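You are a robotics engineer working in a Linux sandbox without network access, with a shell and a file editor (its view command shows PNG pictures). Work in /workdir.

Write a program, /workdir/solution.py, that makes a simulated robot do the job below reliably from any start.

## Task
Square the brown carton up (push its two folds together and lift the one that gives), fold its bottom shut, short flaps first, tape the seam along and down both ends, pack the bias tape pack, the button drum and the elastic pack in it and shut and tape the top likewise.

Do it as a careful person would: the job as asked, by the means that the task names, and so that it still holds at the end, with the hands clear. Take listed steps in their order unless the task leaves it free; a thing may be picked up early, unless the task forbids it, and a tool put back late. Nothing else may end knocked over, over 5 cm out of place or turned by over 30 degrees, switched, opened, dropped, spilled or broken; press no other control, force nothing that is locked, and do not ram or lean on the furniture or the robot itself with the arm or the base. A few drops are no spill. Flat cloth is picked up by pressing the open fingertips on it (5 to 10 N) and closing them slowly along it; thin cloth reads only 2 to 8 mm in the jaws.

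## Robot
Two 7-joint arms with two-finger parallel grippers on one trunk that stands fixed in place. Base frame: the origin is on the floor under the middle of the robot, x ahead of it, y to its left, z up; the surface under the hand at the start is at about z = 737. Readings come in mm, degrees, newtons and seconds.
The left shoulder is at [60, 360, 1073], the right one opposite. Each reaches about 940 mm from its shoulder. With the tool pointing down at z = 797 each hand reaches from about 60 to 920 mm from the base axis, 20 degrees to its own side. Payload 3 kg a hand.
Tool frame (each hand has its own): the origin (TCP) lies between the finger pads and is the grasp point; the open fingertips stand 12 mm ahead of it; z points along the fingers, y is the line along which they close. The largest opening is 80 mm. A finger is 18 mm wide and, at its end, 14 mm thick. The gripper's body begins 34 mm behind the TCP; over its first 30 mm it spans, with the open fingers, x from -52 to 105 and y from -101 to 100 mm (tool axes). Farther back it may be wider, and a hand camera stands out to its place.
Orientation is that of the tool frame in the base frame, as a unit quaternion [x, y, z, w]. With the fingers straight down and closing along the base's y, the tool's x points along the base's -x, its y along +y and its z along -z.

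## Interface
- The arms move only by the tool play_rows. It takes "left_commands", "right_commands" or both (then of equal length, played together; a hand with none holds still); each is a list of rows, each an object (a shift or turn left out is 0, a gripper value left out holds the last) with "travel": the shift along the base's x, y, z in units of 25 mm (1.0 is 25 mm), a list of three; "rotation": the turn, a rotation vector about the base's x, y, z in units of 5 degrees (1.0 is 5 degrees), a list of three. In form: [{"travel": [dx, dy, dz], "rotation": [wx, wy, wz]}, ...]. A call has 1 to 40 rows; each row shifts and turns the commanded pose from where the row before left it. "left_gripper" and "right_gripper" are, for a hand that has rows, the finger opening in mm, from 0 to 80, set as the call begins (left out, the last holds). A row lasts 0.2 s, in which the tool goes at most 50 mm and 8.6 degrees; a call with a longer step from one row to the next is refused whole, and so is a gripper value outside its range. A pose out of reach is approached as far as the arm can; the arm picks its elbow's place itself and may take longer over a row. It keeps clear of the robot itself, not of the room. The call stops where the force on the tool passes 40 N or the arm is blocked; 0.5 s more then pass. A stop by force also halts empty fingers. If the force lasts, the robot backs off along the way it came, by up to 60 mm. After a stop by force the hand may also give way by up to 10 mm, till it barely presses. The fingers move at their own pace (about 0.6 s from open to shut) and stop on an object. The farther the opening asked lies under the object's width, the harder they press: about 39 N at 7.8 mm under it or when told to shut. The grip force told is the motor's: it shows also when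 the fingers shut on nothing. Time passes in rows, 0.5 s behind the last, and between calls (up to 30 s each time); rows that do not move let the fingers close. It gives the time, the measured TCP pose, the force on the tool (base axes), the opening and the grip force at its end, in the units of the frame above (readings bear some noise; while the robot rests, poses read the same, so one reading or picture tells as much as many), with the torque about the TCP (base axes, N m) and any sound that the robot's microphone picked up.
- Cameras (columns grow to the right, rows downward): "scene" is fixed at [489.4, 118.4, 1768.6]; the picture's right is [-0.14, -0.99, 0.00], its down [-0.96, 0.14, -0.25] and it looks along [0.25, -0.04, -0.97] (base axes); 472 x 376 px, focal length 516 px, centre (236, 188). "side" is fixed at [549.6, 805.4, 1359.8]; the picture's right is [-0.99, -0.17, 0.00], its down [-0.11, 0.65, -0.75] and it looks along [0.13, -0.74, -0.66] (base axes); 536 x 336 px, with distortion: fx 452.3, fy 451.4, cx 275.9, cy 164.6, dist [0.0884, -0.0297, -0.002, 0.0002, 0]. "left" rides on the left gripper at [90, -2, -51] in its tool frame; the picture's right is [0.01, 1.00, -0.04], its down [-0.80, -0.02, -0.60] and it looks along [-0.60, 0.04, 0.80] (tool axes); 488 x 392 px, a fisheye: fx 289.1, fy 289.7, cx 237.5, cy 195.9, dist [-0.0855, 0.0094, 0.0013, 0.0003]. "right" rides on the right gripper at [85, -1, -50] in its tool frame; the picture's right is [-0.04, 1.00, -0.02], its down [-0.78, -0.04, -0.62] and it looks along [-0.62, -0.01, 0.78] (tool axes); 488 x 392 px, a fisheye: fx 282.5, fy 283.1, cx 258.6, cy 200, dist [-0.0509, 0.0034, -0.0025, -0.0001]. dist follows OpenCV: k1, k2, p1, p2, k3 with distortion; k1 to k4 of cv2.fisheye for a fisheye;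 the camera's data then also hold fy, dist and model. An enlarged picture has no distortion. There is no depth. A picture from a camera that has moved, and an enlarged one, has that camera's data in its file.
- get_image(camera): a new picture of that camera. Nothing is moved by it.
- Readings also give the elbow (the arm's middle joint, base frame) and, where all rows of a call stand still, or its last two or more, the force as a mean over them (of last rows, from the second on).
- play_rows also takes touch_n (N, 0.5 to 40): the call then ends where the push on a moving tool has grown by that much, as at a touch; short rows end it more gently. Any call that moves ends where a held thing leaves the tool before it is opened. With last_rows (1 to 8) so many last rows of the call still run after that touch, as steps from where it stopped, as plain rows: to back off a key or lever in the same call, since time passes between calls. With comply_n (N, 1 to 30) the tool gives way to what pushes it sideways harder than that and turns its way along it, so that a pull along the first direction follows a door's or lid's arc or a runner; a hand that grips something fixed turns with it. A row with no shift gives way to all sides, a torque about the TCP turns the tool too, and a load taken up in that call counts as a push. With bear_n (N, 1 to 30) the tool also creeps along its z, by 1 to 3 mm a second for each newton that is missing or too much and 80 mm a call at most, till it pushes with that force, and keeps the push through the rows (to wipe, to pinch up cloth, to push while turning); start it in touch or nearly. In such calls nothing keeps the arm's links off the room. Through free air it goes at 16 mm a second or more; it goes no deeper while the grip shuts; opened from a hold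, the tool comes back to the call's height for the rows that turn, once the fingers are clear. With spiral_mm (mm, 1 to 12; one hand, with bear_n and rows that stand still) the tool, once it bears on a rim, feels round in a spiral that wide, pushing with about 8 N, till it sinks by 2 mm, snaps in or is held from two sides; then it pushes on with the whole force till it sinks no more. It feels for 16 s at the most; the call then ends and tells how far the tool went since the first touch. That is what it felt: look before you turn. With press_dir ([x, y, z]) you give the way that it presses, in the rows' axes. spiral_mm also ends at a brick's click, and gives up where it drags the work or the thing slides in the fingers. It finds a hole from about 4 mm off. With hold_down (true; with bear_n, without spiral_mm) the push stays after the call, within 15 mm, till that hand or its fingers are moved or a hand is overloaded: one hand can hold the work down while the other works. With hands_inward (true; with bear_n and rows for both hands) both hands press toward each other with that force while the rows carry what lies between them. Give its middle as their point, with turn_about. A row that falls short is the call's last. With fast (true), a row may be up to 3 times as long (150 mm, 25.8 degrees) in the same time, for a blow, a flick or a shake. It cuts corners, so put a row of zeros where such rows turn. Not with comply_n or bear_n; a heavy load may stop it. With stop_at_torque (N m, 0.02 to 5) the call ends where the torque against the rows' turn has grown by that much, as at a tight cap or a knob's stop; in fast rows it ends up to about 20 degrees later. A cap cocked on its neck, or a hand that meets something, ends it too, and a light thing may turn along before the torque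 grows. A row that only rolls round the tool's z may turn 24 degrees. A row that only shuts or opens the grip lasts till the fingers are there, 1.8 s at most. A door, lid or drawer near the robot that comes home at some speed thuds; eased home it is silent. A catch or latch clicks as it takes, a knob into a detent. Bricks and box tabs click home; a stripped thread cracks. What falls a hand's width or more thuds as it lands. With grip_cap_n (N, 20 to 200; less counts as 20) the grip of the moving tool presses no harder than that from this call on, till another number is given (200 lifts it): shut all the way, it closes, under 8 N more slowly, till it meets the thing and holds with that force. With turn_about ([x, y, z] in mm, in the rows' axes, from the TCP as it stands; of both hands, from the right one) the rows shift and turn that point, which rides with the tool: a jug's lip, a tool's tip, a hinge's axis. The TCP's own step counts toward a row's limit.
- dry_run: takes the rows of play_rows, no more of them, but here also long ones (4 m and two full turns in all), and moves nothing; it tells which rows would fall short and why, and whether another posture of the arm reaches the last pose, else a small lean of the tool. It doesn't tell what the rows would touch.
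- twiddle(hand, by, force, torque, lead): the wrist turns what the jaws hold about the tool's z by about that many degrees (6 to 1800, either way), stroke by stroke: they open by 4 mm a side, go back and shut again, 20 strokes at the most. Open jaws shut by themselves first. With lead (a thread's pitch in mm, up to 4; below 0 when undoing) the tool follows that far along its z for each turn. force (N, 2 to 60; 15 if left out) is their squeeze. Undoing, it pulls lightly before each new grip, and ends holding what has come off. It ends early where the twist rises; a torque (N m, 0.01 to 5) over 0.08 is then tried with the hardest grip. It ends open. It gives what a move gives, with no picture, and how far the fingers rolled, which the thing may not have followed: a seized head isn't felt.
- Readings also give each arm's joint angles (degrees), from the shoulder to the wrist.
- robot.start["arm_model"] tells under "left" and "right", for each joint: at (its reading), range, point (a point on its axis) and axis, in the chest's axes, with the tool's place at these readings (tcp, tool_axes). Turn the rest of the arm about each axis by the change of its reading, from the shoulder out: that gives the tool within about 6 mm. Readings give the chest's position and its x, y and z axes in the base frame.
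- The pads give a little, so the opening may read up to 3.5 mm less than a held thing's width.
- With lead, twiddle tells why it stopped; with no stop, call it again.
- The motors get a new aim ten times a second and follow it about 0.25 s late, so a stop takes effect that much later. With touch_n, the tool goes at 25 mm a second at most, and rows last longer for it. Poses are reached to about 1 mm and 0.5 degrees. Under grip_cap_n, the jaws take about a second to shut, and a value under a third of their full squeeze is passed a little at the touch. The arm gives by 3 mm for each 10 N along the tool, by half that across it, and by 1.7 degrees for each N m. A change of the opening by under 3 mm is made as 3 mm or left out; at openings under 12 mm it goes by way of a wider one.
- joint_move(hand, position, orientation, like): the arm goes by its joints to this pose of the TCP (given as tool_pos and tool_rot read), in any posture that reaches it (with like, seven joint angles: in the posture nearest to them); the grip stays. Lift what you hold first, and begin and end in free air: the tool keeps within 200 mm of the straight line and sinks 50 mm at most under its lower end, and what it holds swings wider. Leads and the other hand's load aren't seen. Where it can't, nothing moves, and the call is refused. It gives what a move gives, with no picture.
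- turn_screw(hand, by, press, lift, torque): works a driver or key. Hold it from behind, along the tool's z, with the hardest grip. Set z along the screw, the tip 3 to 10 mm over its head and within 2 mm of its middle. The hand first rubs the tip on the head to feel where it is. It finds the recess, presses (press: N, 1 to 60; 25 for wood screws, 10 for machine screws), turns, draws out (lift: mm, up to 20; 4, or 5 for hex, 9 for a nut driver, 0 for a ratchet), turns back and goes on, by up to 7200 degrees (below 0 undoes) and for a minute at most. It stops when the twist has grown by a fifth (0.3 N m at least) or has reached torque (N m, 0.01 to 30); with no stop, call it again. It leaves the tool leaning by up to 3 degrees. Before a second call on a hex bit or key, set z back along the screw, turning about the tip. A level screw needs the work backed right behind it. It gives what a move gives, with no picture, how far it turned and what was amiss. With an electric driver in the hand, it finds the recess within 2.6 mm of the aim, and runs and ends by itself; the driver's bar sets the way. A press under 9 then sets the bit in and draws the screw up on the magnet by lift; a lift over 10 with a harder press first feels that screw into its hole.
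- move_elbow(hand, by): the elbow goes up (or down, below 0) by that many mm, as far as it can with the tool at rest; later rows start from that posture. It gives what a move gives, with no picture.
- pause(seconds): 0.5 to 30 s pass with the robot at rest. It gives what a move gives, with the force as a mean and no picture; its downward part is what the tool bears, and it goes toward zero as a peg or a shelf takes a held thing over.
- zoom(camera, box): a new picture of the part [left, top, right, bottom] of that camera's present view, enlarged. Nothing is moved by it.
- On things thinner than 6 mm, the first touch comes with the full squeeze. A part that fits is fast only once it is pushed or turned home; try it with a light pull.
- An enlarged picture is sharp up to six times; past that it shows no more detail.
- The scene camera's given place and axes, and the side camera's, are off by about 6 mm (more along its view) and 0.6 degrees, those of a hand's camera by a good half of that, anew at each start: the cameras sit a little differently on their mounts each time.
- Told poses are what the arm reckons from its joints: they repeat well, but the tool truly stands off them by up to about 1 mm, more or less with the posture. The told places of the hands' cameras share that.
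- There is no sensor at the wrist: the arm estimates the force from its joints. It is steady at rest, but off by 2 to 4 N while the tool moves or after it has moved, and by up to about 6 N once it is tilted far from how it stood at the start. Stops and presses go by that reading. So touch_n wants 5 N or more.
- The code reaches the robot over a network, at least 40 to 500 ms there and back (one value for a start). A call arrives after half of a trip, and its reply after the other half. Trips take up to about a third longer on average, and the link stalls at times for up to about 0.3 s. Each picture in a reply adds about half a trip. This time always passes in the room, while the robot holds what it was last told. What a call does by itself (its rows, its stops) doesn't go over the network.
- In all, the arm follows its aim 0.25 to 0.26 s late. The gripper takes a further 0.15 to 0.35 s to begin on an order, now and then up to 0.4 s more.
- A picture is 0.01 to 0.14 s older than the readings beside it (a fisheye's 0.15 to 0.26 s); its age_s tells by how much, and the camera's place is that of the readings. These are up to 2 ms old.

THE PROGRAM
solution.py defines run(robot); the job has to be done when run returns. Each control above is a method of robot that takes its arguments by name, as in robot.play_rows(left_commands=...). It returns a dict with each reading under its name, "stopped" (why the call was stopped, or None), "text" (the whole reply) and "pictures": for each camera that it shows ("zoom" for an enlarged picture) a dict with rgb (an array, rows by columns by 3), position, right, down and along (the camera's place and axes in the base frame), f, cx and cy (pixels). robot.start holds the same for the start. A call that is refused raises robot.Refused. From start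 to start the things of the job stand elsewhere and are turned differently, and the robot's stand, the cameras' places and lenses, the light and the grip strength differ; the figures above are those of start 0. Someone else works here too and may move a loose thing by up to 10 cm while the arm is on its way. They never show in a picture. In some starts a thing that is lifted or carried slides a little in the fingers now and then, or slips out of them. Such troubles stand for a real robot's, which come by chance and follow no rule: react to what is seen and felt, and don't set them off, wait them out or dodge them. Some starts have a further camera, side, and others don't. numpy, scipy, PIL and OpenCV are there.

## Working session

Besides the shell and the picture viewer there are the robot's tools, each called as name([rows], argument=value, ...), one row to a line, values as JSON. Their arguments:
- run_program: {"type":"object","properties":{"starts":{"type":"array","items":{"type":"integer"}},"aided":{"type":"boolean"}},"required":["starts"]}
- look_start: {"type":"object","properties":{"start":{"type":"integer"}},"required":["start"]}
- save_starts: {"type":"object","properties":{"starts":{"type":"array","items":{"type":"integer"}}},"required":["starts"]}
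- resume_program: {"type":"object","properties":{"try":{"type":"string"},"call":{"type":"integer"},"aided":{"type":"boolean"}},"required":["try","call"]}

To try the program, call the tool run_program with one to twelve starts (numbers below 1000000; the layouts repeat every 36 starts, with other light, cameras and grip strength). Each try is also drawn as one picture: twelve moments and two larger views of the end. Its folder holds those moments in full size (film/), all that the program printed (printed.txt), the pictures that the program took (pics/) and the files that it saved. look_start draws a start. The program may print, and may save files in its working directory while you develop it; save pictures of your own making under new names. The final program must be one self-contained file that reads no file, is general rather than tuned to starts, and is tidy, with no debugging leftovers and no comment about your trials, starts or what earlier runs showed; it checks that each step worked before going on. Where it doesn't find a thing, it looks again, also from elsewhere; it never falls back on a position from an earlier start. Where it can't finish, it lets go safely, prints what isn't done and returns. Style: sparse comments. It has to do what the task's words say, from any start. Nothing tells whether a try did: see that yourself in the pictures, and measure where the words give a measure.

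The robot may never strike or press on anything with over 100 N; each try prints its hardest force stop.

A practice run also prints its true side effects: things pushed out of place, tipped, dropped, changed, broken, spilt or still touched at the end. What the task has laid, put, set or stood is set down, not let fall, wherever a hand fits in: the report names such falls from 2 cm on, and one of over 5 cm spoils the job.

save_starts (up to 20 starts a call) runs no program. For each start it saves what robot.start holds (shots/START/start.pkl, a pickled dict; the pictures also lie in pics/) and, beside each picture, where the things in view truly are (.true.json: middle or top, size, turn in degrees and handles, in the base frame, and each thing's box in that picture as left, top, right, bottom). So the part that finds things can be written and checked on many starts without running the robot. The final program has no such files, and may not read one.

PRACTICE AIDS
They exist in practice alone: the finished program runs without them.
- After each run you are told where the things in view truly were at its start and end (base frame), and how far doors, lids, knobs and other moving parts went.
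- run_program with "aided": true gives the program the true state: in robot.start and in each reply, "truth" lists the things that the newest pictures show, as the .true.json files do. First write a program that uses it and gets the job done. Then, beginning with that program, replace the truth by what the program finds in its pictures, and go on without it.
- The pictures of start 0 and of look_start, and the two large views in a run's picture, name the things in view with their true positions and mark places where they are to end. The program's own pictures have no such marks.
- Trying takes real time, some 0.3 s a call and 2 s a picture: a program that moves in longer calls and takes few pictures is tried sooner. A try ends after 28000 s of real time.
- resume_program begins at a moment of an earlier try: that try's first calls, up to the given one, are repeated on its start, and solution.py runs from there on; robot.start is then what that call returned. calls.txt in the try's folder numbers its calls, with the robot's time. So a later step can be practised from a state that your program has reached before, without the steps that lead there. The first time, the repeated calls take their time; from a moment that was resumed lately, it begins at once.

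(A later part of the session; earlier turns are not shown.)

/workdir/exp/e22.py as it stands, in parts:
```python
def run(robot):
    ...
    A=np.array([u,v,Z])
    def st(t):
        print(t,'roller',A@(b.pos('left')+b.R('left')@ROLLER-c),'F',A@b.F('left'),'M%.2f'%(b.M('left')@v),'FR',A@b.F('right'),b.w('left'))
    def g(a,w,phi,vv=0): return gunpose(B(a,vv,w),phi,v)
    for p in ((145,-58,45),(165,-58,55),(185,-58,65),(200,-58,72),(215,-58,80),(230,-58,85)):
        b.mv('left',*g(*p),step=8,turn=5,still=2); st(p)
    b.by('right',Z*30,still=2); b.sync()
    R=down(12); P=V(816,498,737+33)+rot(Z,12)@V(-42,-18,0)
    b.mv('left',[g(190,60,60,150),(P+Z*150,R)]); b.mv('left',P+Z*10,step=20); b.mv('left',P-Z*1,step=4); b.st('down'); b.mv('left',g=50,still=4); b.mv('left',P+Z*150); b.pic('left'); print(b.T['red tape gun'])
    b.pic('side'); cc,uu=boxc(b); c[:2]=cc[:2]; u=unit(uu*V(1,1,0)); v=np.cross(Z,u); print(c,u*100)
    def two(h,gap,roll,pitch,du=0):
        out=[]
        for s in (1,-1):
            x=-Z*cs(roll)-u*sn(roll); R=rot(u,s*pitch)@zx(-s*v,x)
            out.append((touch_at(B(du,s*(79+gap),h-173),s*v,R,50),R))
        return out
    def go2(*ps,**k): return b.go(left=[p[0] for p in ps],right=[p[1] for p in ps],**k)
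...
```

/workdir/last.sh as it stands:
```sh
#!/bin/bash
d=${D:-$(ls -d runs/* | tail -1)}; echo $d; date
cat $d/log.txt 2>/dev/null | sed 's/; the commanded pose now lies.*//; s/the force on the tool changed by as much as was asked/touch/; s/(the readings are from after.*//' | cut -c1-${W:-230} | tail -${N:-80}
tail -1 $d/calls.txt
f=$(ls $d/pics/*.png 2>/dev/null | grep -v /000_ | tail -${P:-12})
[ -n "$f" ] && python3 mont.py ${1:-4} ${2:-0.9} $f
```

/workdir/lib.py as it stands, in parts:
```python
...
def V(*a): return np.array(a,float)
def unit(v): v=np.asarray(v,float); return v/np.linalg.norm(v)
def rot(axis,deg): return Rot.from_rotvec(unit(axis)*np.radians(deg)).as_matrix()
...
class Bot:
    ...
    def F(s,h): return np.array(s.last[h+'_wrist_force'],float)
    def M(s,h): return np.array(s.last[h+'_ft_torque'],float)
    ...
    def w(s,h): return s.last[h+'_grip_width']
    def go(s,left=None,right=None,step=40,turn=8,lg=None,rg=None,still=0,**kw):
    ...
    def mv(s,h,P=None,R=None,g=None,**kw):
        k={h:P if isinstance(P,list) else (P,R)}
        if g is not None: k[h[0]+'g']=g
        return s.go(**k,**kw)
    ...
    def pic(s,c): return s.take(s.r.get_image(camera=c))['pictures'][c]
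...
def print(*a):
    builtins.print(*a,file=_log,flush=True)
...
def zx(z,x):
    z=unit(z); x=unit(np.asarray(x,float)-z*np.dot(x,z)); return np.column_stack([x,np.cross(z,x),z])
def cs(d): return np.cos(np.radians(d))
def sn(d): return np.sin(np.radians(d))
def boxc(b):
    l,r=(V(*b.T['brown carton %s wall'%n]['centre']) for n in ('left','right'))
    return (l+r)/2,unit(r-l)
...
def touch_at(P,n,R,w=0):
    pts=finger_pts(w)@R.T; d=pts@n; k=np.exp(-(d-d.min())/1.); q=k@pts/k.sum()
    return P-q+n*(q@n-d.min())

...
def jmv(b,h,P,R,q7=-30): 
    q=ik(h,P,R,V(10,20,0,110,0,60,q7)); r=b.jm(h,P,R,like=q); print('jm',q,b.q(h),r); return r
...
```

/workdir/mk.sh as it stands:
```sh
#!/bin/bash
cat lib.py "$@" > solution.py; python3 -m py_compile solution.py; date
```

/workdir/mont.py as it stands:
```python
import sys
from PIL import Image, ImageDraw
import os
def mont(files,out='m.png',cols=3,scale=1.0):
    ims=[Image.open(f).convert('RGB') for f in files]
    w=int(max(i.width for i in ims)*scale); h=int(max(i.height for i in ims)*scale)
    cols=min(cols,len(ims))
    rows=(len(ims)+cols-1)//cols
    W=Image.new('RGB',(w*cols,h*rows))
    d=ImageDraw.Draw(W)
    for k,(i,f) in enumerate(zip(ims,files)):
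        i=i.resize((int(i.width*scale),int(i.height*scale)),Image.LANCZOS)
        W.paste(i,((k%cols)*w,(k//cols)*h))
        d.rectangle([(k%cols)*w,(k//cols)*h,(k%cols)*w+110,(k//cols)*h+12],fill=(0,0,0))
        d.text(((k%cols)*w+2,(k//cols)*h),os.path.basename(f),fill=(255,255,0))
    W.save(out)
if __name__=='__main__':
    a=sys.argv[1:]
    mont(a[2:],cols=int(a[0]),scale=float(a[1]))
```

View /workdir/m.png

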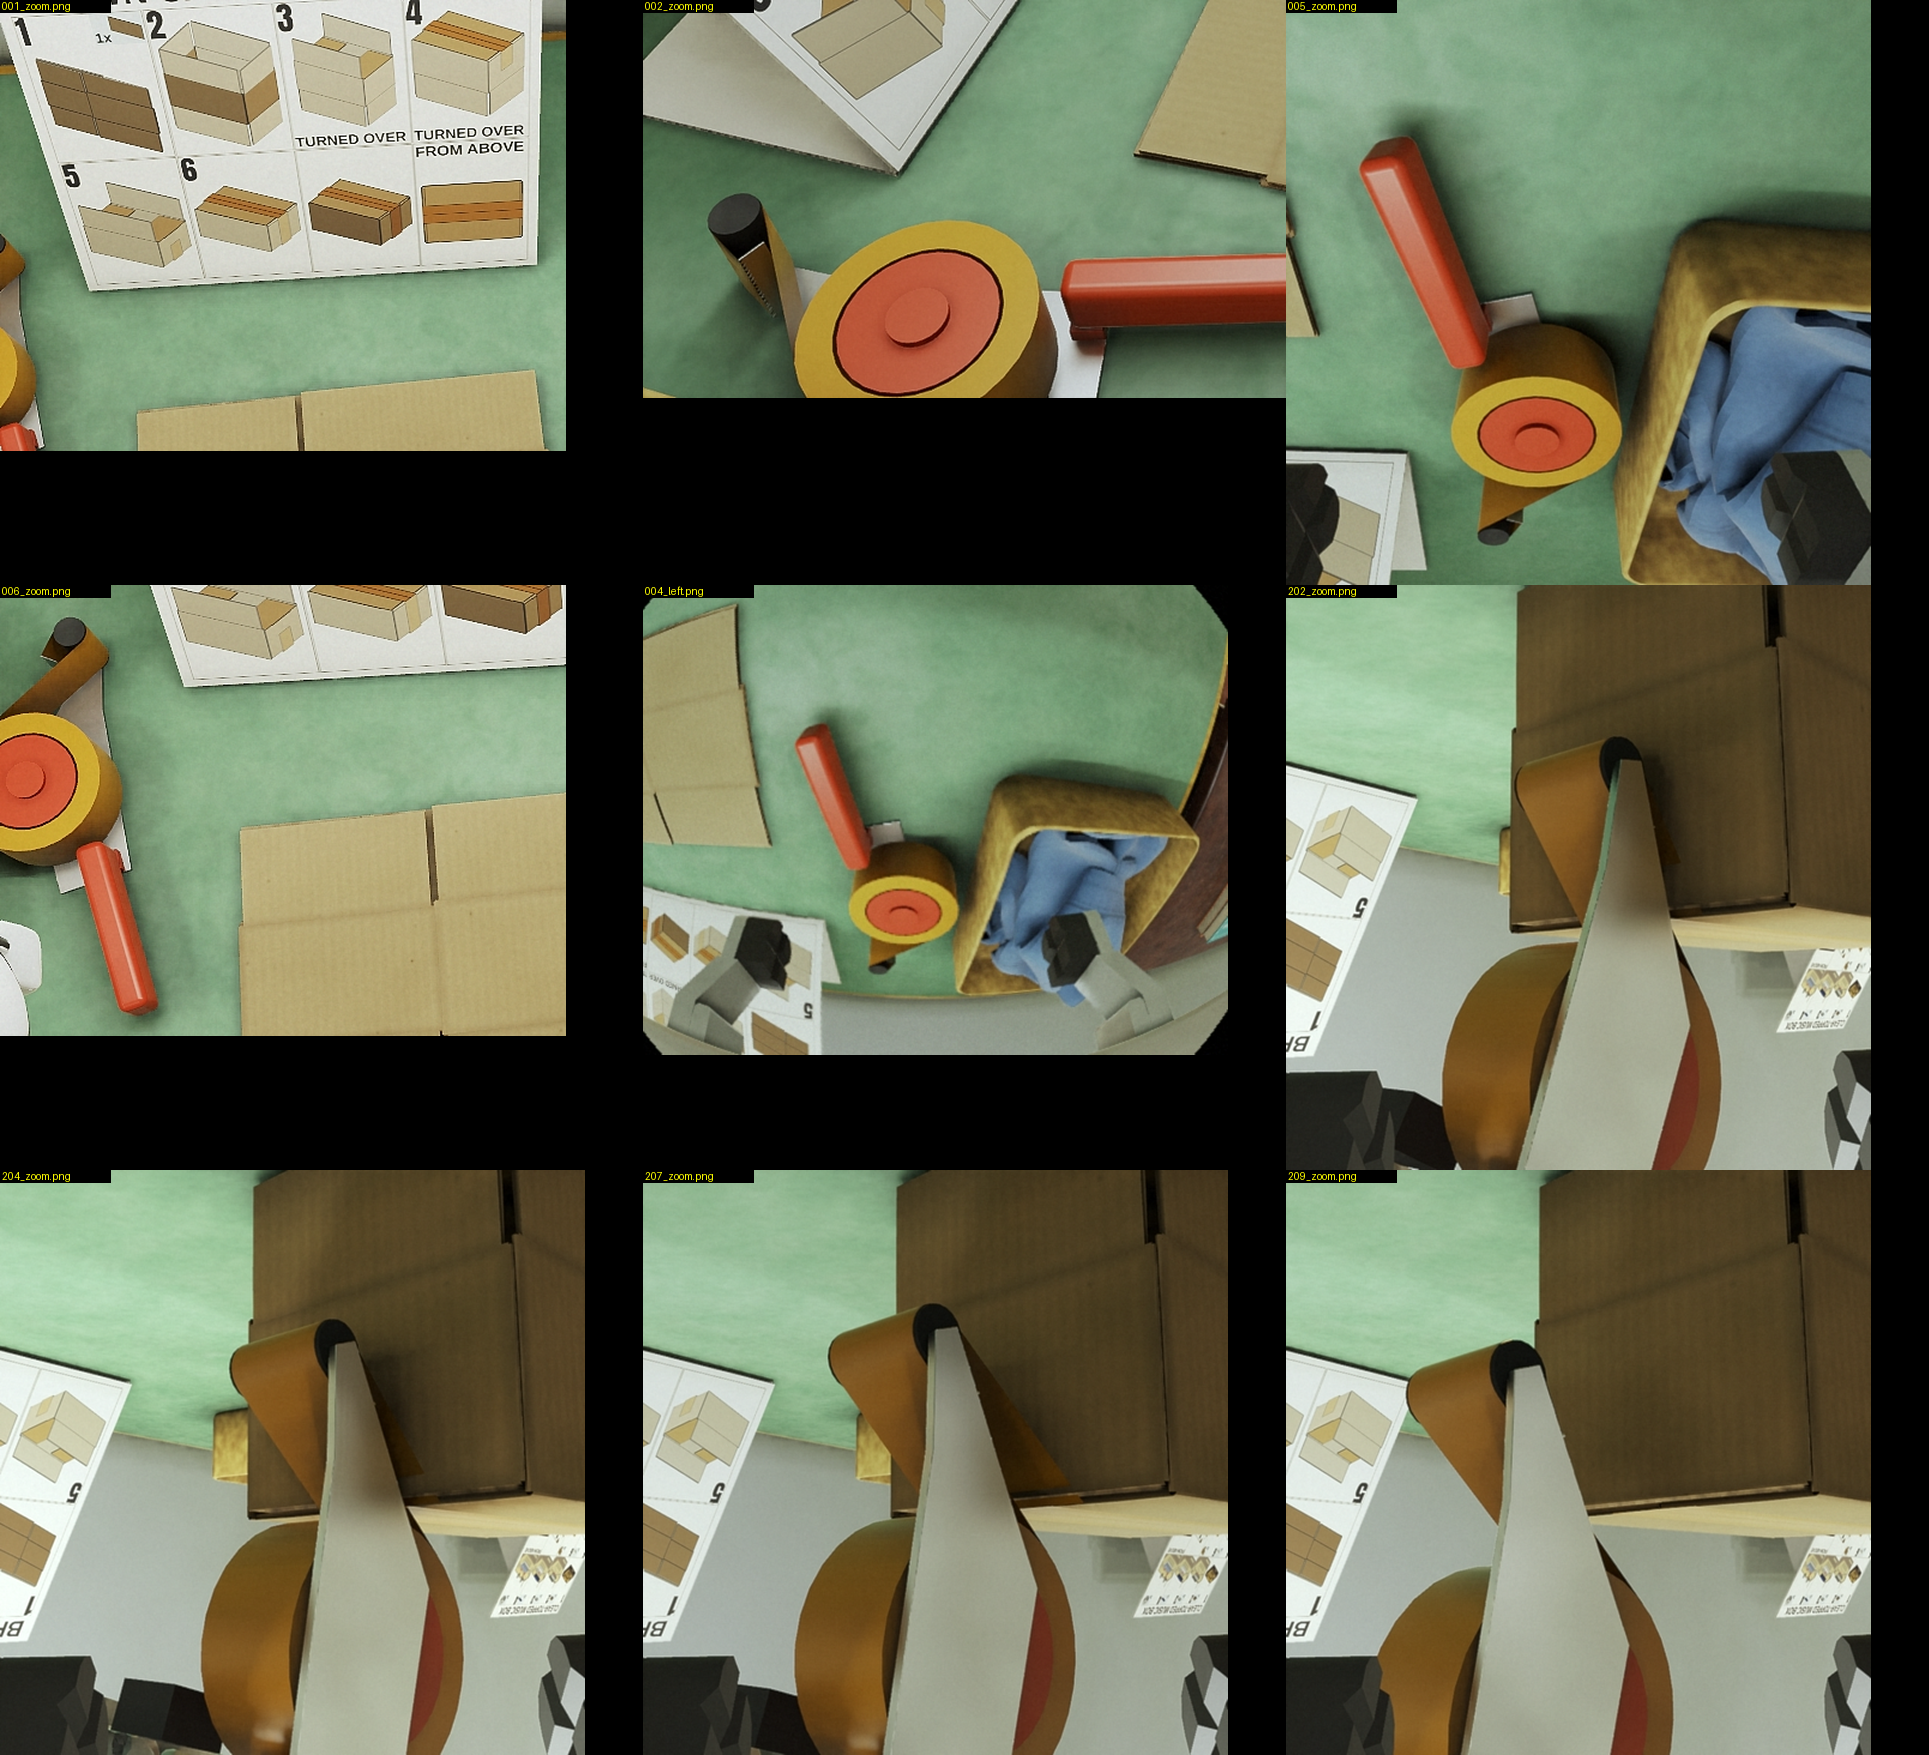

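```bash
cd /workdir && sed -i "s/\[g(190,60,60,150),(P+Z\*150,R)\]/[g(180,60,85,100),g(20,70,80,170),(V(620,430,1060),down(10)),(P+Z*150,R)]/" exp/e22.py && ./mk.sh exp/e22.py; sed -i 's/^f=/rm -f m.png\nf=/' last.sh
```

```text
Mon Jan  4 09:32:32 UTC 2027
```

resume_program(try="028_start0", call=159, aided=true)

```text
start 0: the program ran to its end; ended at 279 s after 30 calls; force stops 1, the hardest at 41 N; side effects: none; picture: runs/030_start0/film.png
truly, at the start (base frame, mm): brown carton middle [676.0, 270.0, 739.0], turned -92.0 degrees; bias tape pack middle [707.0, -217.0, 765.0], turned -46.0 degrees; brown carton inside top [631.0, 272.0, 816.0], turned -92.0 degrees; button drum middle [677.0, -121.0, 766.0], turned -99.0 degrees; elastic pack middle [766.0, -140.0, 764.0], turned 176.0 degrees; brown carton left bottom flap middle [592.0, 309.0, 745.0], turned to 0.0 degrees (shut 90.0, open 0.0); brown carton front bottom flap middle [587.0, 274.0, 739.0], turned to 0.0 degrees (shut 90.0, open 0.0); brown carton left wall middle [677.0, 305.0, 745.0], turned to 2.0 degrees (shut 90.0, open 0.0); brown carton back bottom flap middle [581.0, 124.0, 748.0], turned to 0.0 degrees (shut 90.0, open 0.0); brown carton right bottom flap middle [583.0, 89.0, 741.0], turned to -0.0 degrees (shut 90.0, open 0.0); brown carton back wall middle [669.0, 120.0, 748.0], turned to 178.0 degrees (shut 90.0, open 0.0); brown carton left top flap middle [762.0, 301.0, 745.0], turned to 0.0 degrees (shut 90.0, open 0.0); brown carton front top flap middle [765.0, 266.0, 739.0], turned to 0.0 degrees (shut 90.0, open 0.0); order board middle [725.0, -175.0, 743.0], turned -99.0 degrees; brown carton right wall middle [668.0, 85.0, 741.0], turned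 to 2.0 degrees (shut 90.0, open 0.0); small yellow t-shirt middle [645.0, -415.0, 790.0], its own corners (two of the hem, then the upper outer ends) [[634.0, -493.0, 760.0], [640.0, -421.0, 760.0], [752.0, -387.0, 760.0], [559.0, -453.0, 760.0]], the middle of its top edge [685.0, -337.0, 764.0], 20% lying open
truly, at the end (base frame, mm): brown carton middle [580.0, 26.0, 789.0], turned -168.0 degrees; bias tape pack middle [712.0, -230.0, 765.0], turned -41.0 degrees; brown carton inside top [564.0, 101.0, 745.0], turned -168.0 degrees; button drum middle [674.0, -138.0, 766.0], turned -94.0 degrees; elastic pack middle [764.0, -150.0, 764.0], turned -179.0 degrees; brown carton front top flap middle [580.0, 26.0, 878.0], turned to 0.4 degrees (shut 90.0, open 0.0); brown carton back top flap middle [543.0, 175.0, 878.0], turned to -0.1 degrees (shut 90.0, open 0.0); brown carton back wall middle [543.0, 175.0, 789.0], turned to 92.5 degrees (shut 90.0, open 0.0); brown carton left top flap middle [671.0, 123.0, 874.0], turned to 0.1 degrees (shut 90.0, open 0.0); brown carton right top flap middle [452.0, 78.0, 874.0], turned to 0.9 degrees (shut 90.0, open 0.0); order board middle [726.0, -188.0, 743.0], turned -94.0 degrees; brown carton front bottom flap middle [572.0, 63.0, 739.0], turned to 90.3 degrees (shut 90.0, open 0.0); brown carton back bottom flap middle [550.0, 137.0, 739.0], turned to 90.3 degrees (shut 90.0, open 0.0); brown carton left wall middle [671.0, 123.0, 789.0], turned to 87.5 degrees (shut 90.0, open 0.0); brown carton right wall middle [452.0, 78.0, 789.0], turned to 87.5 degrees (shut 90.0, open 0.0); brown carton left bottom flap middle [634.0, 114.0, 743.0], turned to 90.0 degrees (shut 90.0, open 0.0)
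truly, parts that move: brown carton left bottom flap turns from 90 (shut) to 0 (open) degrees: 0 at the start, 0 to 90 on the way, 90 at the end; brown carton front bottom flap turns from 90 (shut) to 0 (open) degrees: 0 at the start, 0 to 90.3 on the way, 90.3 at the end; brown carton left wall turns from 90 (shut) to 0 (open) degrees: 2 at the start, 2 to 87.5 on the way, 87.5 at the end; brown carton back bottom flap turns from 90 (shut) to 0 (open) degrees: 0 at the start, 0 to 90.3 on the way, 90.3 at the end; brown carton right bottom flap turns from 90 (shut) to 0 (open) degrees: -0 at the start, -0 to 90 on the way, 90 at the end; brown carton back wall turns from 90 (shut) to 0 (open) degrees: 178 at the start, 92.5 to 178 on the way, 92.5 at the end; brown carton left top flap turns from 90 (shut) to 0 (open) degrees: 0 at the start, 0 to 0.1 on the way, 0.1 at the end; brown carton front top flap turns from 90 (shut) to 0 (open) degrees: 0 at the start, -15.4 to 2.2 on the way, 0.4 at the end
```

```bash
cd /workdir && P=9 ./last.sh 3 1.0
```

```text
runs/030_start0
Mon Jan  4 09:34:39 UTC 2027
(145, -58, 45) roller [139.6   0.8 -56.7] F [ 3.4 -0.6 -2.7] M-0.36 FR [-1.  -0.7 16.9] 21.9
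(165, -58, 55) roller [159.4   0.5 -57. ] F [ 5.2 -1.8 -2.2] M-0.41 FR [-0.8 -0.9 16.9] 21.9
(185, -58, 65) roller [179.    0.1 -58.3] F [ 4.5 -1.1 -2.4] M-0.25 FR [-0.9 -0.9 17. ] 21.9
(200, -58, 72) roller [193.8   0.6 -58.8] F [ 5.8 -2.4 -2.6] M-0.28 FR [-0.8 -0.8 16.9] 21.9
(215, -58, 80) roller [209.1   0.2 -59.1] F [ 6.2 -0.7 -2.2] M-0.22 FR [-0.7 -0.8 16.8] 21.9
   >> heard: snap
(230, -58, 85) roller [224.1   0.1 -59.1] F [ 4.3 -1.  -3.6] M-0.24 FR [-0.6 -0.5 16.9] 21.9
down t252 L 778,471,770 F 0.8,-1.3,1.7 R 608,55,952 F 2.1,1.6,-2.6 W87 B[90 90 90 90] T[-0 0 1 1] c 581,26,864 y12 t90
{'name': 'red tape gun', 'centre': [817.0, 498.0, 766.0], 'size': [307.0, 125.0, 58.0], 'yaw': 12.0, 'tilt': 0, 'foot_top_z': [737.0, 795.0], 'handles': [[729.0, 462.0, 766.0]]}
[568.5 102.5 910. ] [98.  20.1  0. ]
[ 0.2 -0.8 -0.6]
jm [  -5.7   -1.3   -0.   142.1   65.6   56.8 -131.3] [  -7.1   -1.2    1.4  142.    65.6   56.8 -131.6] None
[-0.2  0.8 -0.6]
jm [  14.9   19.6    0.   113.7   60.3   61.7 -124.5] [  13.6   19.5    1.6  114.    60.    61.1 -124.5] None
near t263 L 546,213,851 F 1.8,1.4,2.9 R 592,-8,851 F 3.1,-0.6,-2.3 W87 B[90 90 90 90] T[-0 0 1 1] c 581,26,864 y12 t90
[  -1.1   17.8    7.8  136.4   83.6   44.8 -145.1] [  17.6   34.2    7.3  109.6   67.8   49.4 -131.3]
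press t265 L 551,194,851 F 0.7,10.8,4.8 R 590,11,852 F 4.9,-9.7,-4.5 W87 B[90 90 90 90] T[-0 0 1 1] c 581,26,864 y12 t90
90 t268 L 552,191,932 F 3.3,9.1,1.6 R 589,14,931 F 5.4,-9.3,-2.3 W87 B[90 90 90 90] T[-0 1 1 1] c 550,19,931 y12 t90
[-13.8  22.2  10.3 135.5  95.5  83.5 -67.6] [  3.2  39.1  16.1 107.4  87.8  79.3 -55.4]
   >> stopped in row 17 (left hand): the force on the tool passed its limit at 41 N 
180 t273 L 551,194,839 F 4.1,1.7,4.2 R 590,11,840 F 3.6,-0.6,-2.8 W88 B[90 90 90 90] T[0 1 1 1] c 579,25,789 y-168 t90
[ -3.6  22.2  10.4 134.2  88.5  48.7  29.6] [ 17.7  37.6   7.7 107.5  74.3  52.4  43.9]
down t275 L 552,194,809 F -4.1,13.1,19.8 R 590,11,810 F 3.7,-11.9,11.3 W88 B[90 90 90 90] T[0 1 2 2] c 580,26,789 y-168 t90
rel t277 L 546,217,809 F 4.0,-3.4,14.5 R 594,-12,809 F 4.9,3.8,8.8 W88 B[90 90 90 90] T[0 1 -15 -16] c 580,26,789 y-168 t90
away t279 L 529,292,968 F 3.8,-1.2,3.5 R 608,-87,967 F 4.8,-0.7,-2.6 W88 B[90 ? 90 90] T[0 1 0 -0] c 580,26,789 y-168 t90
{'name': 'brown carton right wall', 'centre': [452.0, 78.0, 789.0], 'now': 87.5}
{'name': 'brown carton back wall', 'centre': [543.0, 175.0, 789.0], 'now': 92.5}
{'name': 'brown carton left wall', 'centre': [671.0, 123.0, 789.0], 'now': 87.5}
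189 279.4 s get_image
```

View /workdir/m.png

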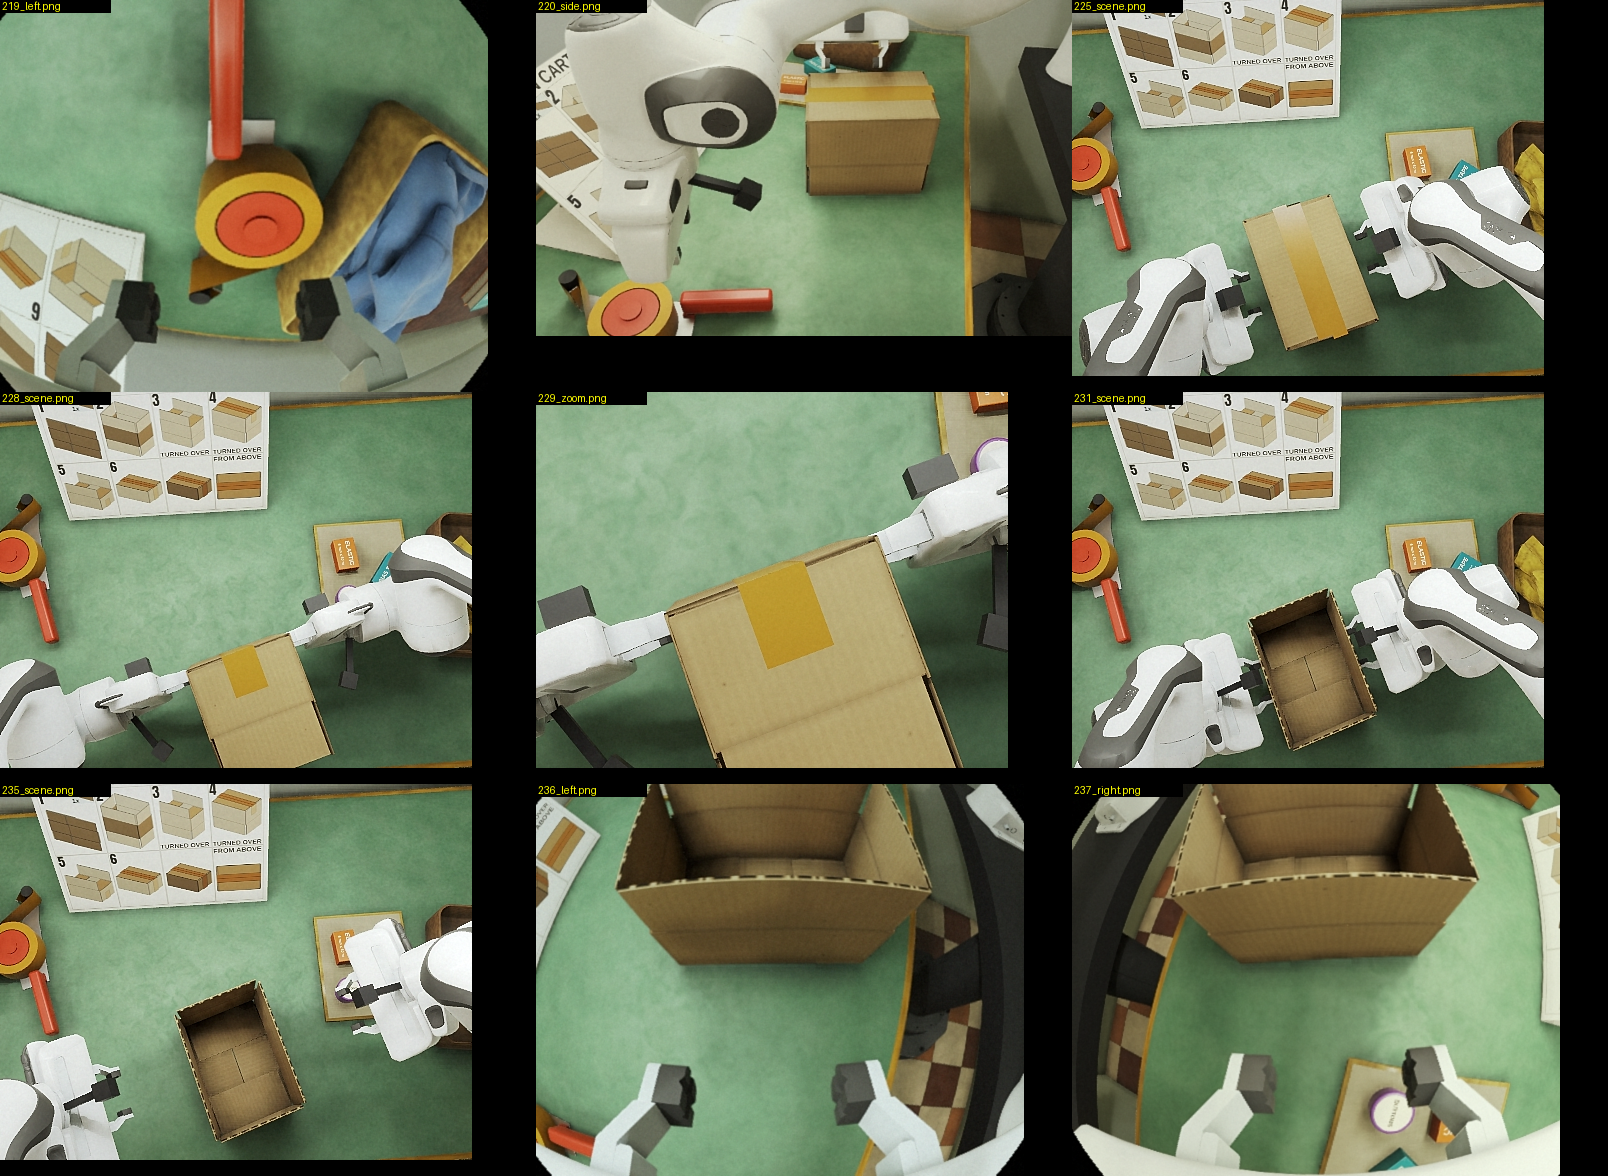

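```bash
cd /workdir && sed -n 172,182p runs/030_start0/calls.txt | tr '\n' ';'; cat > exp/e23.py <<'E'
def run(robot):
    b=Bot(robot); c=V(568.5,102.5,910); u=unit(V(98,20.1,0)); v=np.cross(Z,u)
    def B(a,bb,w): return c+u*a+v*bb+Z*w
    def two(h,gap,roll,pitch,du=0):
        out=[]
        for s in (1,-1):
            x=-Z*cs(roll)-u*sn(roll); R=rot(u,s*pitch)@zx(-s*v,x)
            out.append((touch_at(B(du,s*(79+gap),h-173),s*v,R,50),R))
        return out
    def go2(*ps,**k): return b.go(left=[p[0] for p in ps],right=[p[1] for p in ps],**k)
    go2(two(110,20,0,40)); go2(two(110,-6,0,40),step=6); b.st('press')
    go2(two(150,-6,0,30),two(195,-6,10,0),two(195,-6,90,0),two(175,-6,170,0),two(120,-6,180,20),two(95,-6,180,25),step=20); b.pic('scene'); b.st('180'); print(b.T['brown carton'])
    h=95-(b.T['brown carton']['centre'][2]-789); print(h)
    go2(two(h-1,-6,180,25),step=4); b.st('down')
    go2(two(h,25,180,25),step=8); b.st('rel')
    go2(two(230,100,180,30)); b.pic('scene'); b.st('away')
    cc,uu=boxc(b); c=V(*cc[:2],836.5); u=-unit(uu*V(1,1,0)); v=np.cross(Z,u); print(c,u*100)
    jmv(b,'right',B(45,-77,160),zx(-Z,u),q7=-140)
    b.mv('right',B(45,-77,115),g=40); b.mv('right',B(45,-77,66),step=15); b.mv('right',g=0,still=4); b.st('grip'); print(b.w('right'))
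    jmv(b,'left',V(547,380,1000),zx(-Y,-Z),q7=-130)
    c0=c; c1=V(470,110,836.5); path=[]; u0=u; da=-90-np.degrees(np.arctan2(u[1],u[0]))
    for t in np.linspace(0,1,8)[1:]:
        c=c0+(c1-c0)*t; u=rot(Z,da*t)@u0; v=np.cross(Z,u); path.append((B(45,-77,66),zx(-Z,u)))
    b.mv('right',path,turn=6); b.pic('side'); b.pic('left'); b.st('yawed')
    def edge(a,at=-93,r=60):
        d=Z*cs(a)-v*sn(a); return B(at,77,4)+d*r,zx(u,-d)
    b.mv('left',*edge(0,-150),g=40); b.mv('left',*edge(0),step=15); b.mv('left',g=0,still=4); b.st('grip'); print(b.w('left'))
    for a in (-20,-40,-60,-75,-60,-50,-40):
        b.mv('left',*edge(a),turn=6,still=2); b.st(a); print(b.M('left')@u)
    b.mv('right',g=40,still=4); b.mv('right',B(45,-77,160)); b.st('up'); b.pic('left'); b.pic('right')
    def RP(t,yaw=180): return rot(Z,yaw-180)@zx(-Z*cs(t)+X*sn(t),X)
    for name,P,yaw,t,off,vv,zz in (('button drum',V(674,-138,783),180,20,0,35,38),('bias tape pack',V(712,-230,781),139,4,20,-10,40)):
        R=RP(t,yaw); P=P-rot(Z,yaw-180)@X*off
        b.mv('right',P+Z*150,R,g=76); b.pic('right'); print(b.T[name]); b.mv('right',P-Z*2,step=25); b.mv('right',g=0,still=6,grip_cap_n=20); print(b.w('right'))
        b.mv('right',[(P+Z*200,R),(B(0,vv,130),RP(t))]); b.mv('right',B(0,vv,-10),step=15); b.st('in'); b.pic('right')
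        for z in np.linspace(70,zz,6):
            b.mv('right',B(0,vv,z-99.5),step=6); b.st('z%d'%z)
            if b.F('right')[2]>5: break
        b.pic('side'); b.pic('right'); print(b.T[name])
        b.mv('right',g=b.w('right')+14,still=4); b.mv('right',B(0,vv,130),step=20); b.pic('right'); print(b.T[name]); b.st('out')
E
./mk.sh exp/e23.py
```

```text
172 255.6 s get_image;173 255.8 s get_image;174 259.7 s joint_move;175 261.2 s joint_move;176 263.0 s play_rows;177 263.1 s get_image;178 264.7 s play_rows;179 268.5 s play_rows;180 268.6 s get_image;181 268.7 s zoom;182 272.6 s play_rows;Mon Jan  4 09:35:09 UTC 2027
```

resume_program(try="030_start0", call=177, aided=true)

```text
start 0: the program ran to its end; ended at 373 s after 63 calls; force stops 5, the hardest at 57 N; side effects: post carton back top is still touched; order buttons was dropped, not set down; button drum was let fall 5 cm into its place; picture: runs/031_start0/film.png
truly, at the start (base frame, mm): brown carton middle [676.0, 270.0, 739.0], turned -92.0 degrees; bias tape pack middle [707.0, -217.0, 765.0], turned -46.0 degrees; brown carton inside top [631.0, 272.0, 816.0], turned -92.0 degrees; button drum middle [677.0, -121.0, 766.0], turned -99.0 degrees; elastic pack middle [766.0, -140.0, 764.0], turned 176.0 degrees; brown carton left bottom flap middle [592.0, 309.0, 745.0], turned to 0.0 degrees (shut 90.0, open 0.0); brown carton front bottom flap middle [587.0, 274.0, 739.0], turned to 0.0 degrees (shut 90.0, open 0.0); brown carton left wall middle [677.0, 305.0, 745.0], turned to 2.0 degrees (shut 90.0, open 0.0); brown carton back bottom flap middle [581.0, 124.0, 748.0], turned to 0.0 degrees (shut 90.0, open 0.0); brown carton right bottom flap middle [583.0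, 89.0, 741.0], turned to -0.0 degrees (shut 90.0, open 0.0); brown carton back wall middle [669.0, 120.0, 748.0], turned to 178.0 degrees (shut 90.0, open 0.0); brown carton left top flap middle [762.0, 301.0, 745.0], turned to 0.0 degrees (shut 90.0, open 0.0); brown carton front top flap middle [765.0, 266.0, 739.0], turned to 0.0 degrees (shut 90.0, open 0.0); order board middle [725.0, -175.0, 743.0], turned -99.0 degrees; brown carton right wall middle [668.0, 85.0, 741.0], turned to 2.0 degrees (shut 90.0, open 0.0); small yellow t-shirt middle [645.0, -415.0, 790.0], its own corners (two of the hem, then the upper outer ends) [[634.0, -493.0, 760.0], [640.0, -421.0, 760.0], [752.0, -387.0, 760.0], [559.0, -453.0, 760.0]], the middle of its top edge [685.0, -337.0, 764.0], 20% lying open
truly, at the end (base frame, mm): brown carton middle [400.0, 100.0, 790.0], turned 91.0 degrees; bias tape pack middle [476.0, 118.0, 777.0], turned -7.0 degrees; button drum middle [526.0, 134.0, 760.0], turned -94.0 degrees; elastic pack middle [764.0, -150.0, 764.0], turned -179.0 degrees; brown carton back top flap middle [577.0, 108.0, 870.0], turned to -37.6 degrees (shut 90.0, open 0.0); brown carton front top flap middle [400.0, 100.0, 879.0], turned to -1.2 degrees (shut 90.0, open 0.0); brown carton right top flap middle [476.0, 209.0, 874.0], turned to 9.7 degrees (shut 90.0, open 0.0); brown carton back wall middle [554.0, 108.0, 790.0], turned to 92.5 degrees (shut 90.0, open 0.0); brown carton left top flap middle [479.0, -9.0, 875.0], turned to -1.4 degrees (shut 90.0, open 0.0); brown carton right wall middle [475.0, 216.0, 790.0], turned to 87.5 degrees (shut 90.0, open 0.0); brown carton right bottom flap middle [477.0, 177.0, 743.0], turned to 89.7 degrees (shut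 90.0, open 0.0); brown carton back bottom flap middle [515.0, 107.0, 739.0], turned to 90.0 degrees (shut 90.0, open 0.0); brown carton left wall middle [479.0, -8.0, 790.0], turned to 87.5 degrees (shut 90.0, open 0.0); brown carton front bottom flap middle [438.0, 100.0, 739.0], turned to 90.0 degrees (shut 90.0, open 0.0); brown carton left bottom flap middle [476.0, 30.0, 743.0], turned to 89.7 degrees (shut 90.0, open 0.0); carton leaflet middle [1008.0, 190.0, 870.0], turned -95.0 degrees
truly, parts that move: brown carton left bottom flap turns from 90 (shut) to 0 (open) degrees: 0 at the start, 0 to 90 on the way, 89.7 at the end; brown carton front bottom flap turns from 90 (shut) to 0 (open) degrees: 0 at the start, 0 to 90.3 on the way, 90 at the end; brown carton left wall turns from 90 (shut) to 0 (open) degrees: 2 at the start, 2 to 87.6 on the way, 87.5 at the end; brown carton back bottom flap turns from 90 (shut) to 0 (open) degrees: 0 at the start, 0 to 90.3 on the way, 90 at the end; brown carton right bottom flap turns from 90 (shut) to 0 (open) degrees: -0 at the start, -0 to 90 on the way, 89.7 at the end; brown carton back wall turns from 90 (shut) to 0 (open) degrees: 178 at the start, 92.4 to 178 on the way, 92.5 at the end; brown carton left top flap turns from 90 (shut) to 0 (open) degrees: 0 at the start, -11.6 to 0 on the way, -1.4 at the end; brown carton front top flap turns from 90 (shut) to 0 (open) degrees: 0 at the start, -1.2 to 2.9 on the way, -1.2 at the end
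```

```bash
cd /workdir && P=12 ./last.sh 4 0.9
```

```text
runs/031_start0
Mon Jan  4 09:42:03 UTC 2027
press t266 L 550,194,848 F 1.3,10.3,4.9 R 589,11,849 F 5.9,-10.6,-2.7 W88 B[90 90 90 90] T[-0 0 1 0] c 545,19,864 y12 t90
   >> stopped in row 31 (left hand): the force on the tool passed its limit at 40 N 
180 t273 L 549,193,844 F 4.4,0.5,3.9 R 590,11,844 F 5.9,-1.4,-2.7 W87 B[90 90 90 90] T[-0 0 1 1] c 619,33,789 y-168 t90
{'name': 'brown carton', 'centre': [619.0, 33.0, 789.0], 'size': [220.0, 101.0, 4.0], 'yaw': -168.0, 'tilt': 90, 'foot_top_z': [739.0, 840.0]}
95.0
down t275 L 551,193,828 F 3.9,9.4,4.4 R 588,10,827 F 6.0,-9.6,-2.9 W87 B[90 90 90 90] T[-0 0 1 1] c 619,34,789 y-168 t90
rel t276 L 545,218,829 F 3.4,-3.1,2.4 R 592,-14,829 F 4.7,1.5,-4.1 W87 B[90 90 90 90] T[-0 0 1 1] c 619,34,789 y-168 t90
away t278 L 529,293,966 F 3.4,-1.4,1.5 R 607,-87,965 F 3.8,1.4,-2.2 W87 B[? 90 90 90] T[-0 0 1 1] c 619,34,789 y-168 t90
[600.5 108.5 836.5] [98.  20.1 -0. ]
jm [  33.8   35.3    0.    78.6    0.    66.2 -157.8] [  31.7   35.3    2.9   78.5   -1.9   66.3 -156.9] None
grip t288 L 530,293,965 F 4.5,-0.5,2.3 R 661,42,902 F 2.0,-1.0,-0.9 W87 B[90 90 90 90] T[-0 0 0 1] c 619,33,789 y-168 t90
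3.3
jm [ -27.4   22.8   -0.   120.6   67.4  105.9 -146.6] [ -28.7   22.8    1.5  120.5   67.   105.4 -146.2] None
yawed t298 L 548,380,1000 F 3.3,-1.0,1.5 R 394,65,903 F 3.8,-0.2,-1.1 W87 B[90 90 90 90] T[-0 0 -0 1] c 394,108,789 y90 t90
grip t304 L 548,208,900 F 8.6,7.3,1.8 R 393,62,902 F -1.3,-6.7,1.0 W88 B[90 90 90 90] T[-0 26 1 1] c 393,105,789 y89 t90
3.3
-20 t306 L 568,208,897 F 5.4,4.6,1.4 R 393,63,902 F -0.8,-6.1,0.7 W88 B[90 90 90 90] T[-0 9 0 -17] c 394,106,790 y89 t90
0.7300000000000002
-40 t308 L 586,208,887 F 7.1,5.8,3.0 R 393,63,902 F -1.6,-6.6,0.6 W88 B[90 90 90 90] T[-0 9 1 -38] c 393,105,789 y89 t90
0.7200000000000002
-60 t310 L 599,208,871 F 6.8,5.4,4.0 R 393,63,902 F -1.9,-6.3,0.7 W88 B[90 90 90 90] T[-0 9 1 -58] c 393,106,790 y89 t90
0.47000000000000014
-75 t311 L 606,208,857 F 8.7,5.5,3.0 R 392,63,902 F -2.0,-6.4,0.7 W88 B[90 90 90 90] T[-0 9 1 -74] c 392,106,789 y89 t90
0.4900000000000001
-60 t313 L 600,208,870 F 9.2,3.6,0.3 R 392,63,902 F -2.6,-6.3,0.9 W88 B[90 90 90 90] T[-0 9 1 -59] c 392,106,789 y89 t90
0.4900000000000001
-50 t314 L 594,208,880 F 8.7,3.5,-0.7 R 393,63,902 F -2.0,-5.9,0.5 W88 B[90 90 90 90] T[-0 9 1 -49] c 393,106,789 y89 t90
0.41000000000000003
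-40 t315 L 586,208,888 F 10.2,4.5,1.8 R 392,63,902 F -3.1,-6.2,0.8 W88 B[90 90 90 90] T[-0 9 1 -40] c 392,106,790 y89 t90
0.4800000000000001
up t319 L 585,205,887 F 4.7,-0.3,1.8 R 394,64,997 F 2.0,0.3,-1.4 W88 B[90 90 90 90] T[-0 9 2 -40] c 391,103,790 y89 t90
{'name': 'button drum', 'centre': [674.0, -138.0, 766.0], 'size': [48.0, 48.0, 34.0], 'yaw': -94.0, 'tilt': 0, 'foot_top_z': [749.0, 783.0]}
46.5
   >> stopped in row 10 (right hand): the force on the tool passed its limit at 57 N 
in t333 L 585,208,886 F 3.6,-0.1,6.8 R 507,119,870 F 1.3,1.5,1.8 W88 B[90 90 90 90] T[-1 9 1 -39] c 392,103,790 y90 t90
   >> stopped in row 9 (right hand): the force on the tool passed its limit at 44 N 
z70 t336 L 586,208,886 F 4.1,0.3,4.6 R 508,115,854 F 0.5,1.7,-1.6 W88 B[90 90 90 90] T[-4 10 1 -39] c 393,102,790 y90 t90
   >> the right forearm leant on something, up to 41 N | hardest press of base, trunk or arm so far: 41 N | stopped in row 9 (right hand): the arm was blocked; the commanded pose is now the measured one
z63 t338 L 586,207,886 F 3.8,-2.6,3.0 R 509,115,815 F 2.7,1.6,-0.6 W88 B[90 90 90 90] T[-8 10 2 -39] c 394,101,789 y90 t90
   >> the right forearm leant on something, up to 45 N | hardest press of base, trunk or arm so far: 44 N | stopped in row 3 (right hand): the arm was blocked; the commanded pose is now the measured one
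z57 t339 L 586,206,887 F 4.0,-1.1,1.8 R 513,117,819 F 2.3,1.3,-1.5 W88 B[90 90 90 90] T[-5 10 3 -39] c 395,100,790 y90 t90
   >> the right forearm leant on something, up to 43 N | hardest press of base, trunk or arm so far: 44 N | stopped in row 3 (right hand): the arm was blocked; the commanded pose is now the measured one
z50 t340 L 587,206,888 F 3.5,0.2,1.9 R 515,120,822 F 1.6,0.0,-2.0 W88 B[90 90 90 90] T[-3 10 3 -39] c 396,100,790 y90 t90
   >> the right forearm leant on something, up to 47 N | hardest press of base, trunk or arm so far: 47 N | stopped in row 3 (right hand): the arm was blocked; the commanded pose is now the measured one
z44 t342 L 587,206,889 F 4.6,0.0,4.1 R 515,121,825 F 1.5,-0.1,-2.2 W88 B[90 90 90 90] T[-2 9 3 -39] c 396,100,791 y90 t90
   >> the right forearm leant on something, up to 48 N | hardest press of base, trunk or arm so far: 48 N | stopped in row 2 (right hand): the arm was blocked; the commanded pose is now the measured one
z38 t342 L 587,205,891 F 2.5,1.6,4.2 R 516,122,828 F 2.9,-5.2,-6.3 W88 B[90 90 90 90] T[-1 7 3 -40] c 396,99,792 y91 t90
{'name': 'button drum', 'centre': [518.0, 128.0, 812.0], 'size': [48.0, 48.0, 34.0], 'yaw': -92.0, 'tilt': 18, 'foot_top_z': [788.0, 837.0]}
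   >> the right forearm leant on something, up to 36 N | hardest press of base, trunk or arm so far: 48 N
   >> the right forearm leant on something, up to 13 N | hardest press of base, trunk or arm so far: 48 N
{'name': 'button drum', 'centre': [522.0, 133.0, 762.0], 'size': [48.0, 48.0, 34.0], 'yaw': -95.0, 'tilt': 8, 'foot_top_z': [741.0, 782.0]}
out t347 L 588,205,889 F 4.8,-1.4,3.1 R 505,111,966 F 2.8,-0.5,-0.6 W88 B[90 90 90 90] T[-1 7 1 -39] c 397,100,791 y90 t90
   >> hardest press of base, trunk or arm so far: 48 N
{'name': 'bias tape pack', 'centre': [712.0, -230.0, 765.0], 'size': [75.0, 48.0, 32.0], 'yaw': -41.0, 'tilt': 0, 'foot_top_z': [749.0, 781.0]}
   >> hardest press of base, trunk or arm so far: 48 N
   >> hardest press of base, trunk or arm so far: 48 N
46.8
   >> hardest press of base, trunk or arm so far: 48 N
   >> hardest press of base, trunk or arm so far: 48 N | stopped in row 10 (right hand): the force on the tool passed its limit at 48 N 
in t362 L 589,206,888 F 5.2,1.7,1.6 R 466,116,866 F 2.5,0.3,-0.6 W88 B[90 90 90 90] T[-1 10 1 -38] c 398,100,789 y90 t90
   >> hardest press of base, trunk or arm so far: 48 N | stopped in row 8 (right hand): the force on the tool passed its limit at 48 N 
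z70 t364 L 589,210,887 F 5.4,-1.2,4.6 R 466,117,853 F 2.0,1.3,-1.9 W88 B[90 90 90 90] T[-1 10 1 -38] c 400,101,791 y91 t90
   >> hardest press of base, trunk or arm so far: 48 N
z64 t366 L 589,208,887 F 2.4,-3.1,3.4 R 462,108,804 F 1.9,2.0,1.3 W88 B[90 90 90 90] T[-12 10 1 -38] c 400,99,790 y91 t90
   >> hardest press of base, trunk or arm so far: 48 N
z58 t367 L 589,208,888 F 2.9,-3.6,2.3 R 463,108,801 F 1.0,2.7,8.2 W88 B[90 90 90 90] T[-12 10 1 -38] c 400,99,789 y91 t90
{'name': 'bias tape pack', 'centre': [484.0, 112.0, 789.0], 'size': [75.0, 48.0, 32.0], 'yaw': 0.0, 'tilt': 15, 'foot_top_z': [765.0, 812.0]}
   >> hardest press of base, trunk or arm so far: 48 N
   >> hardest press of base, trunk or arm so far: 48 N
{'name': 'bias tape pack', 'centre': [476.0, 118.0, 777.0], 'size': [75.0, 48.0, 32.0], 'yaw': -7.0, 'tilt': 35, 'foot_top_z': [741.0, 813.0]}
out t373 L 589,208,887 F 4.2,-0.8,1.6 R 463,107,969 F 3.0,-0.7,-1.6 W88 B[90 90 90 90] T[-1 10 -1 -38] c 400,100,790 y91 t90
240 372.7 s get_image
```

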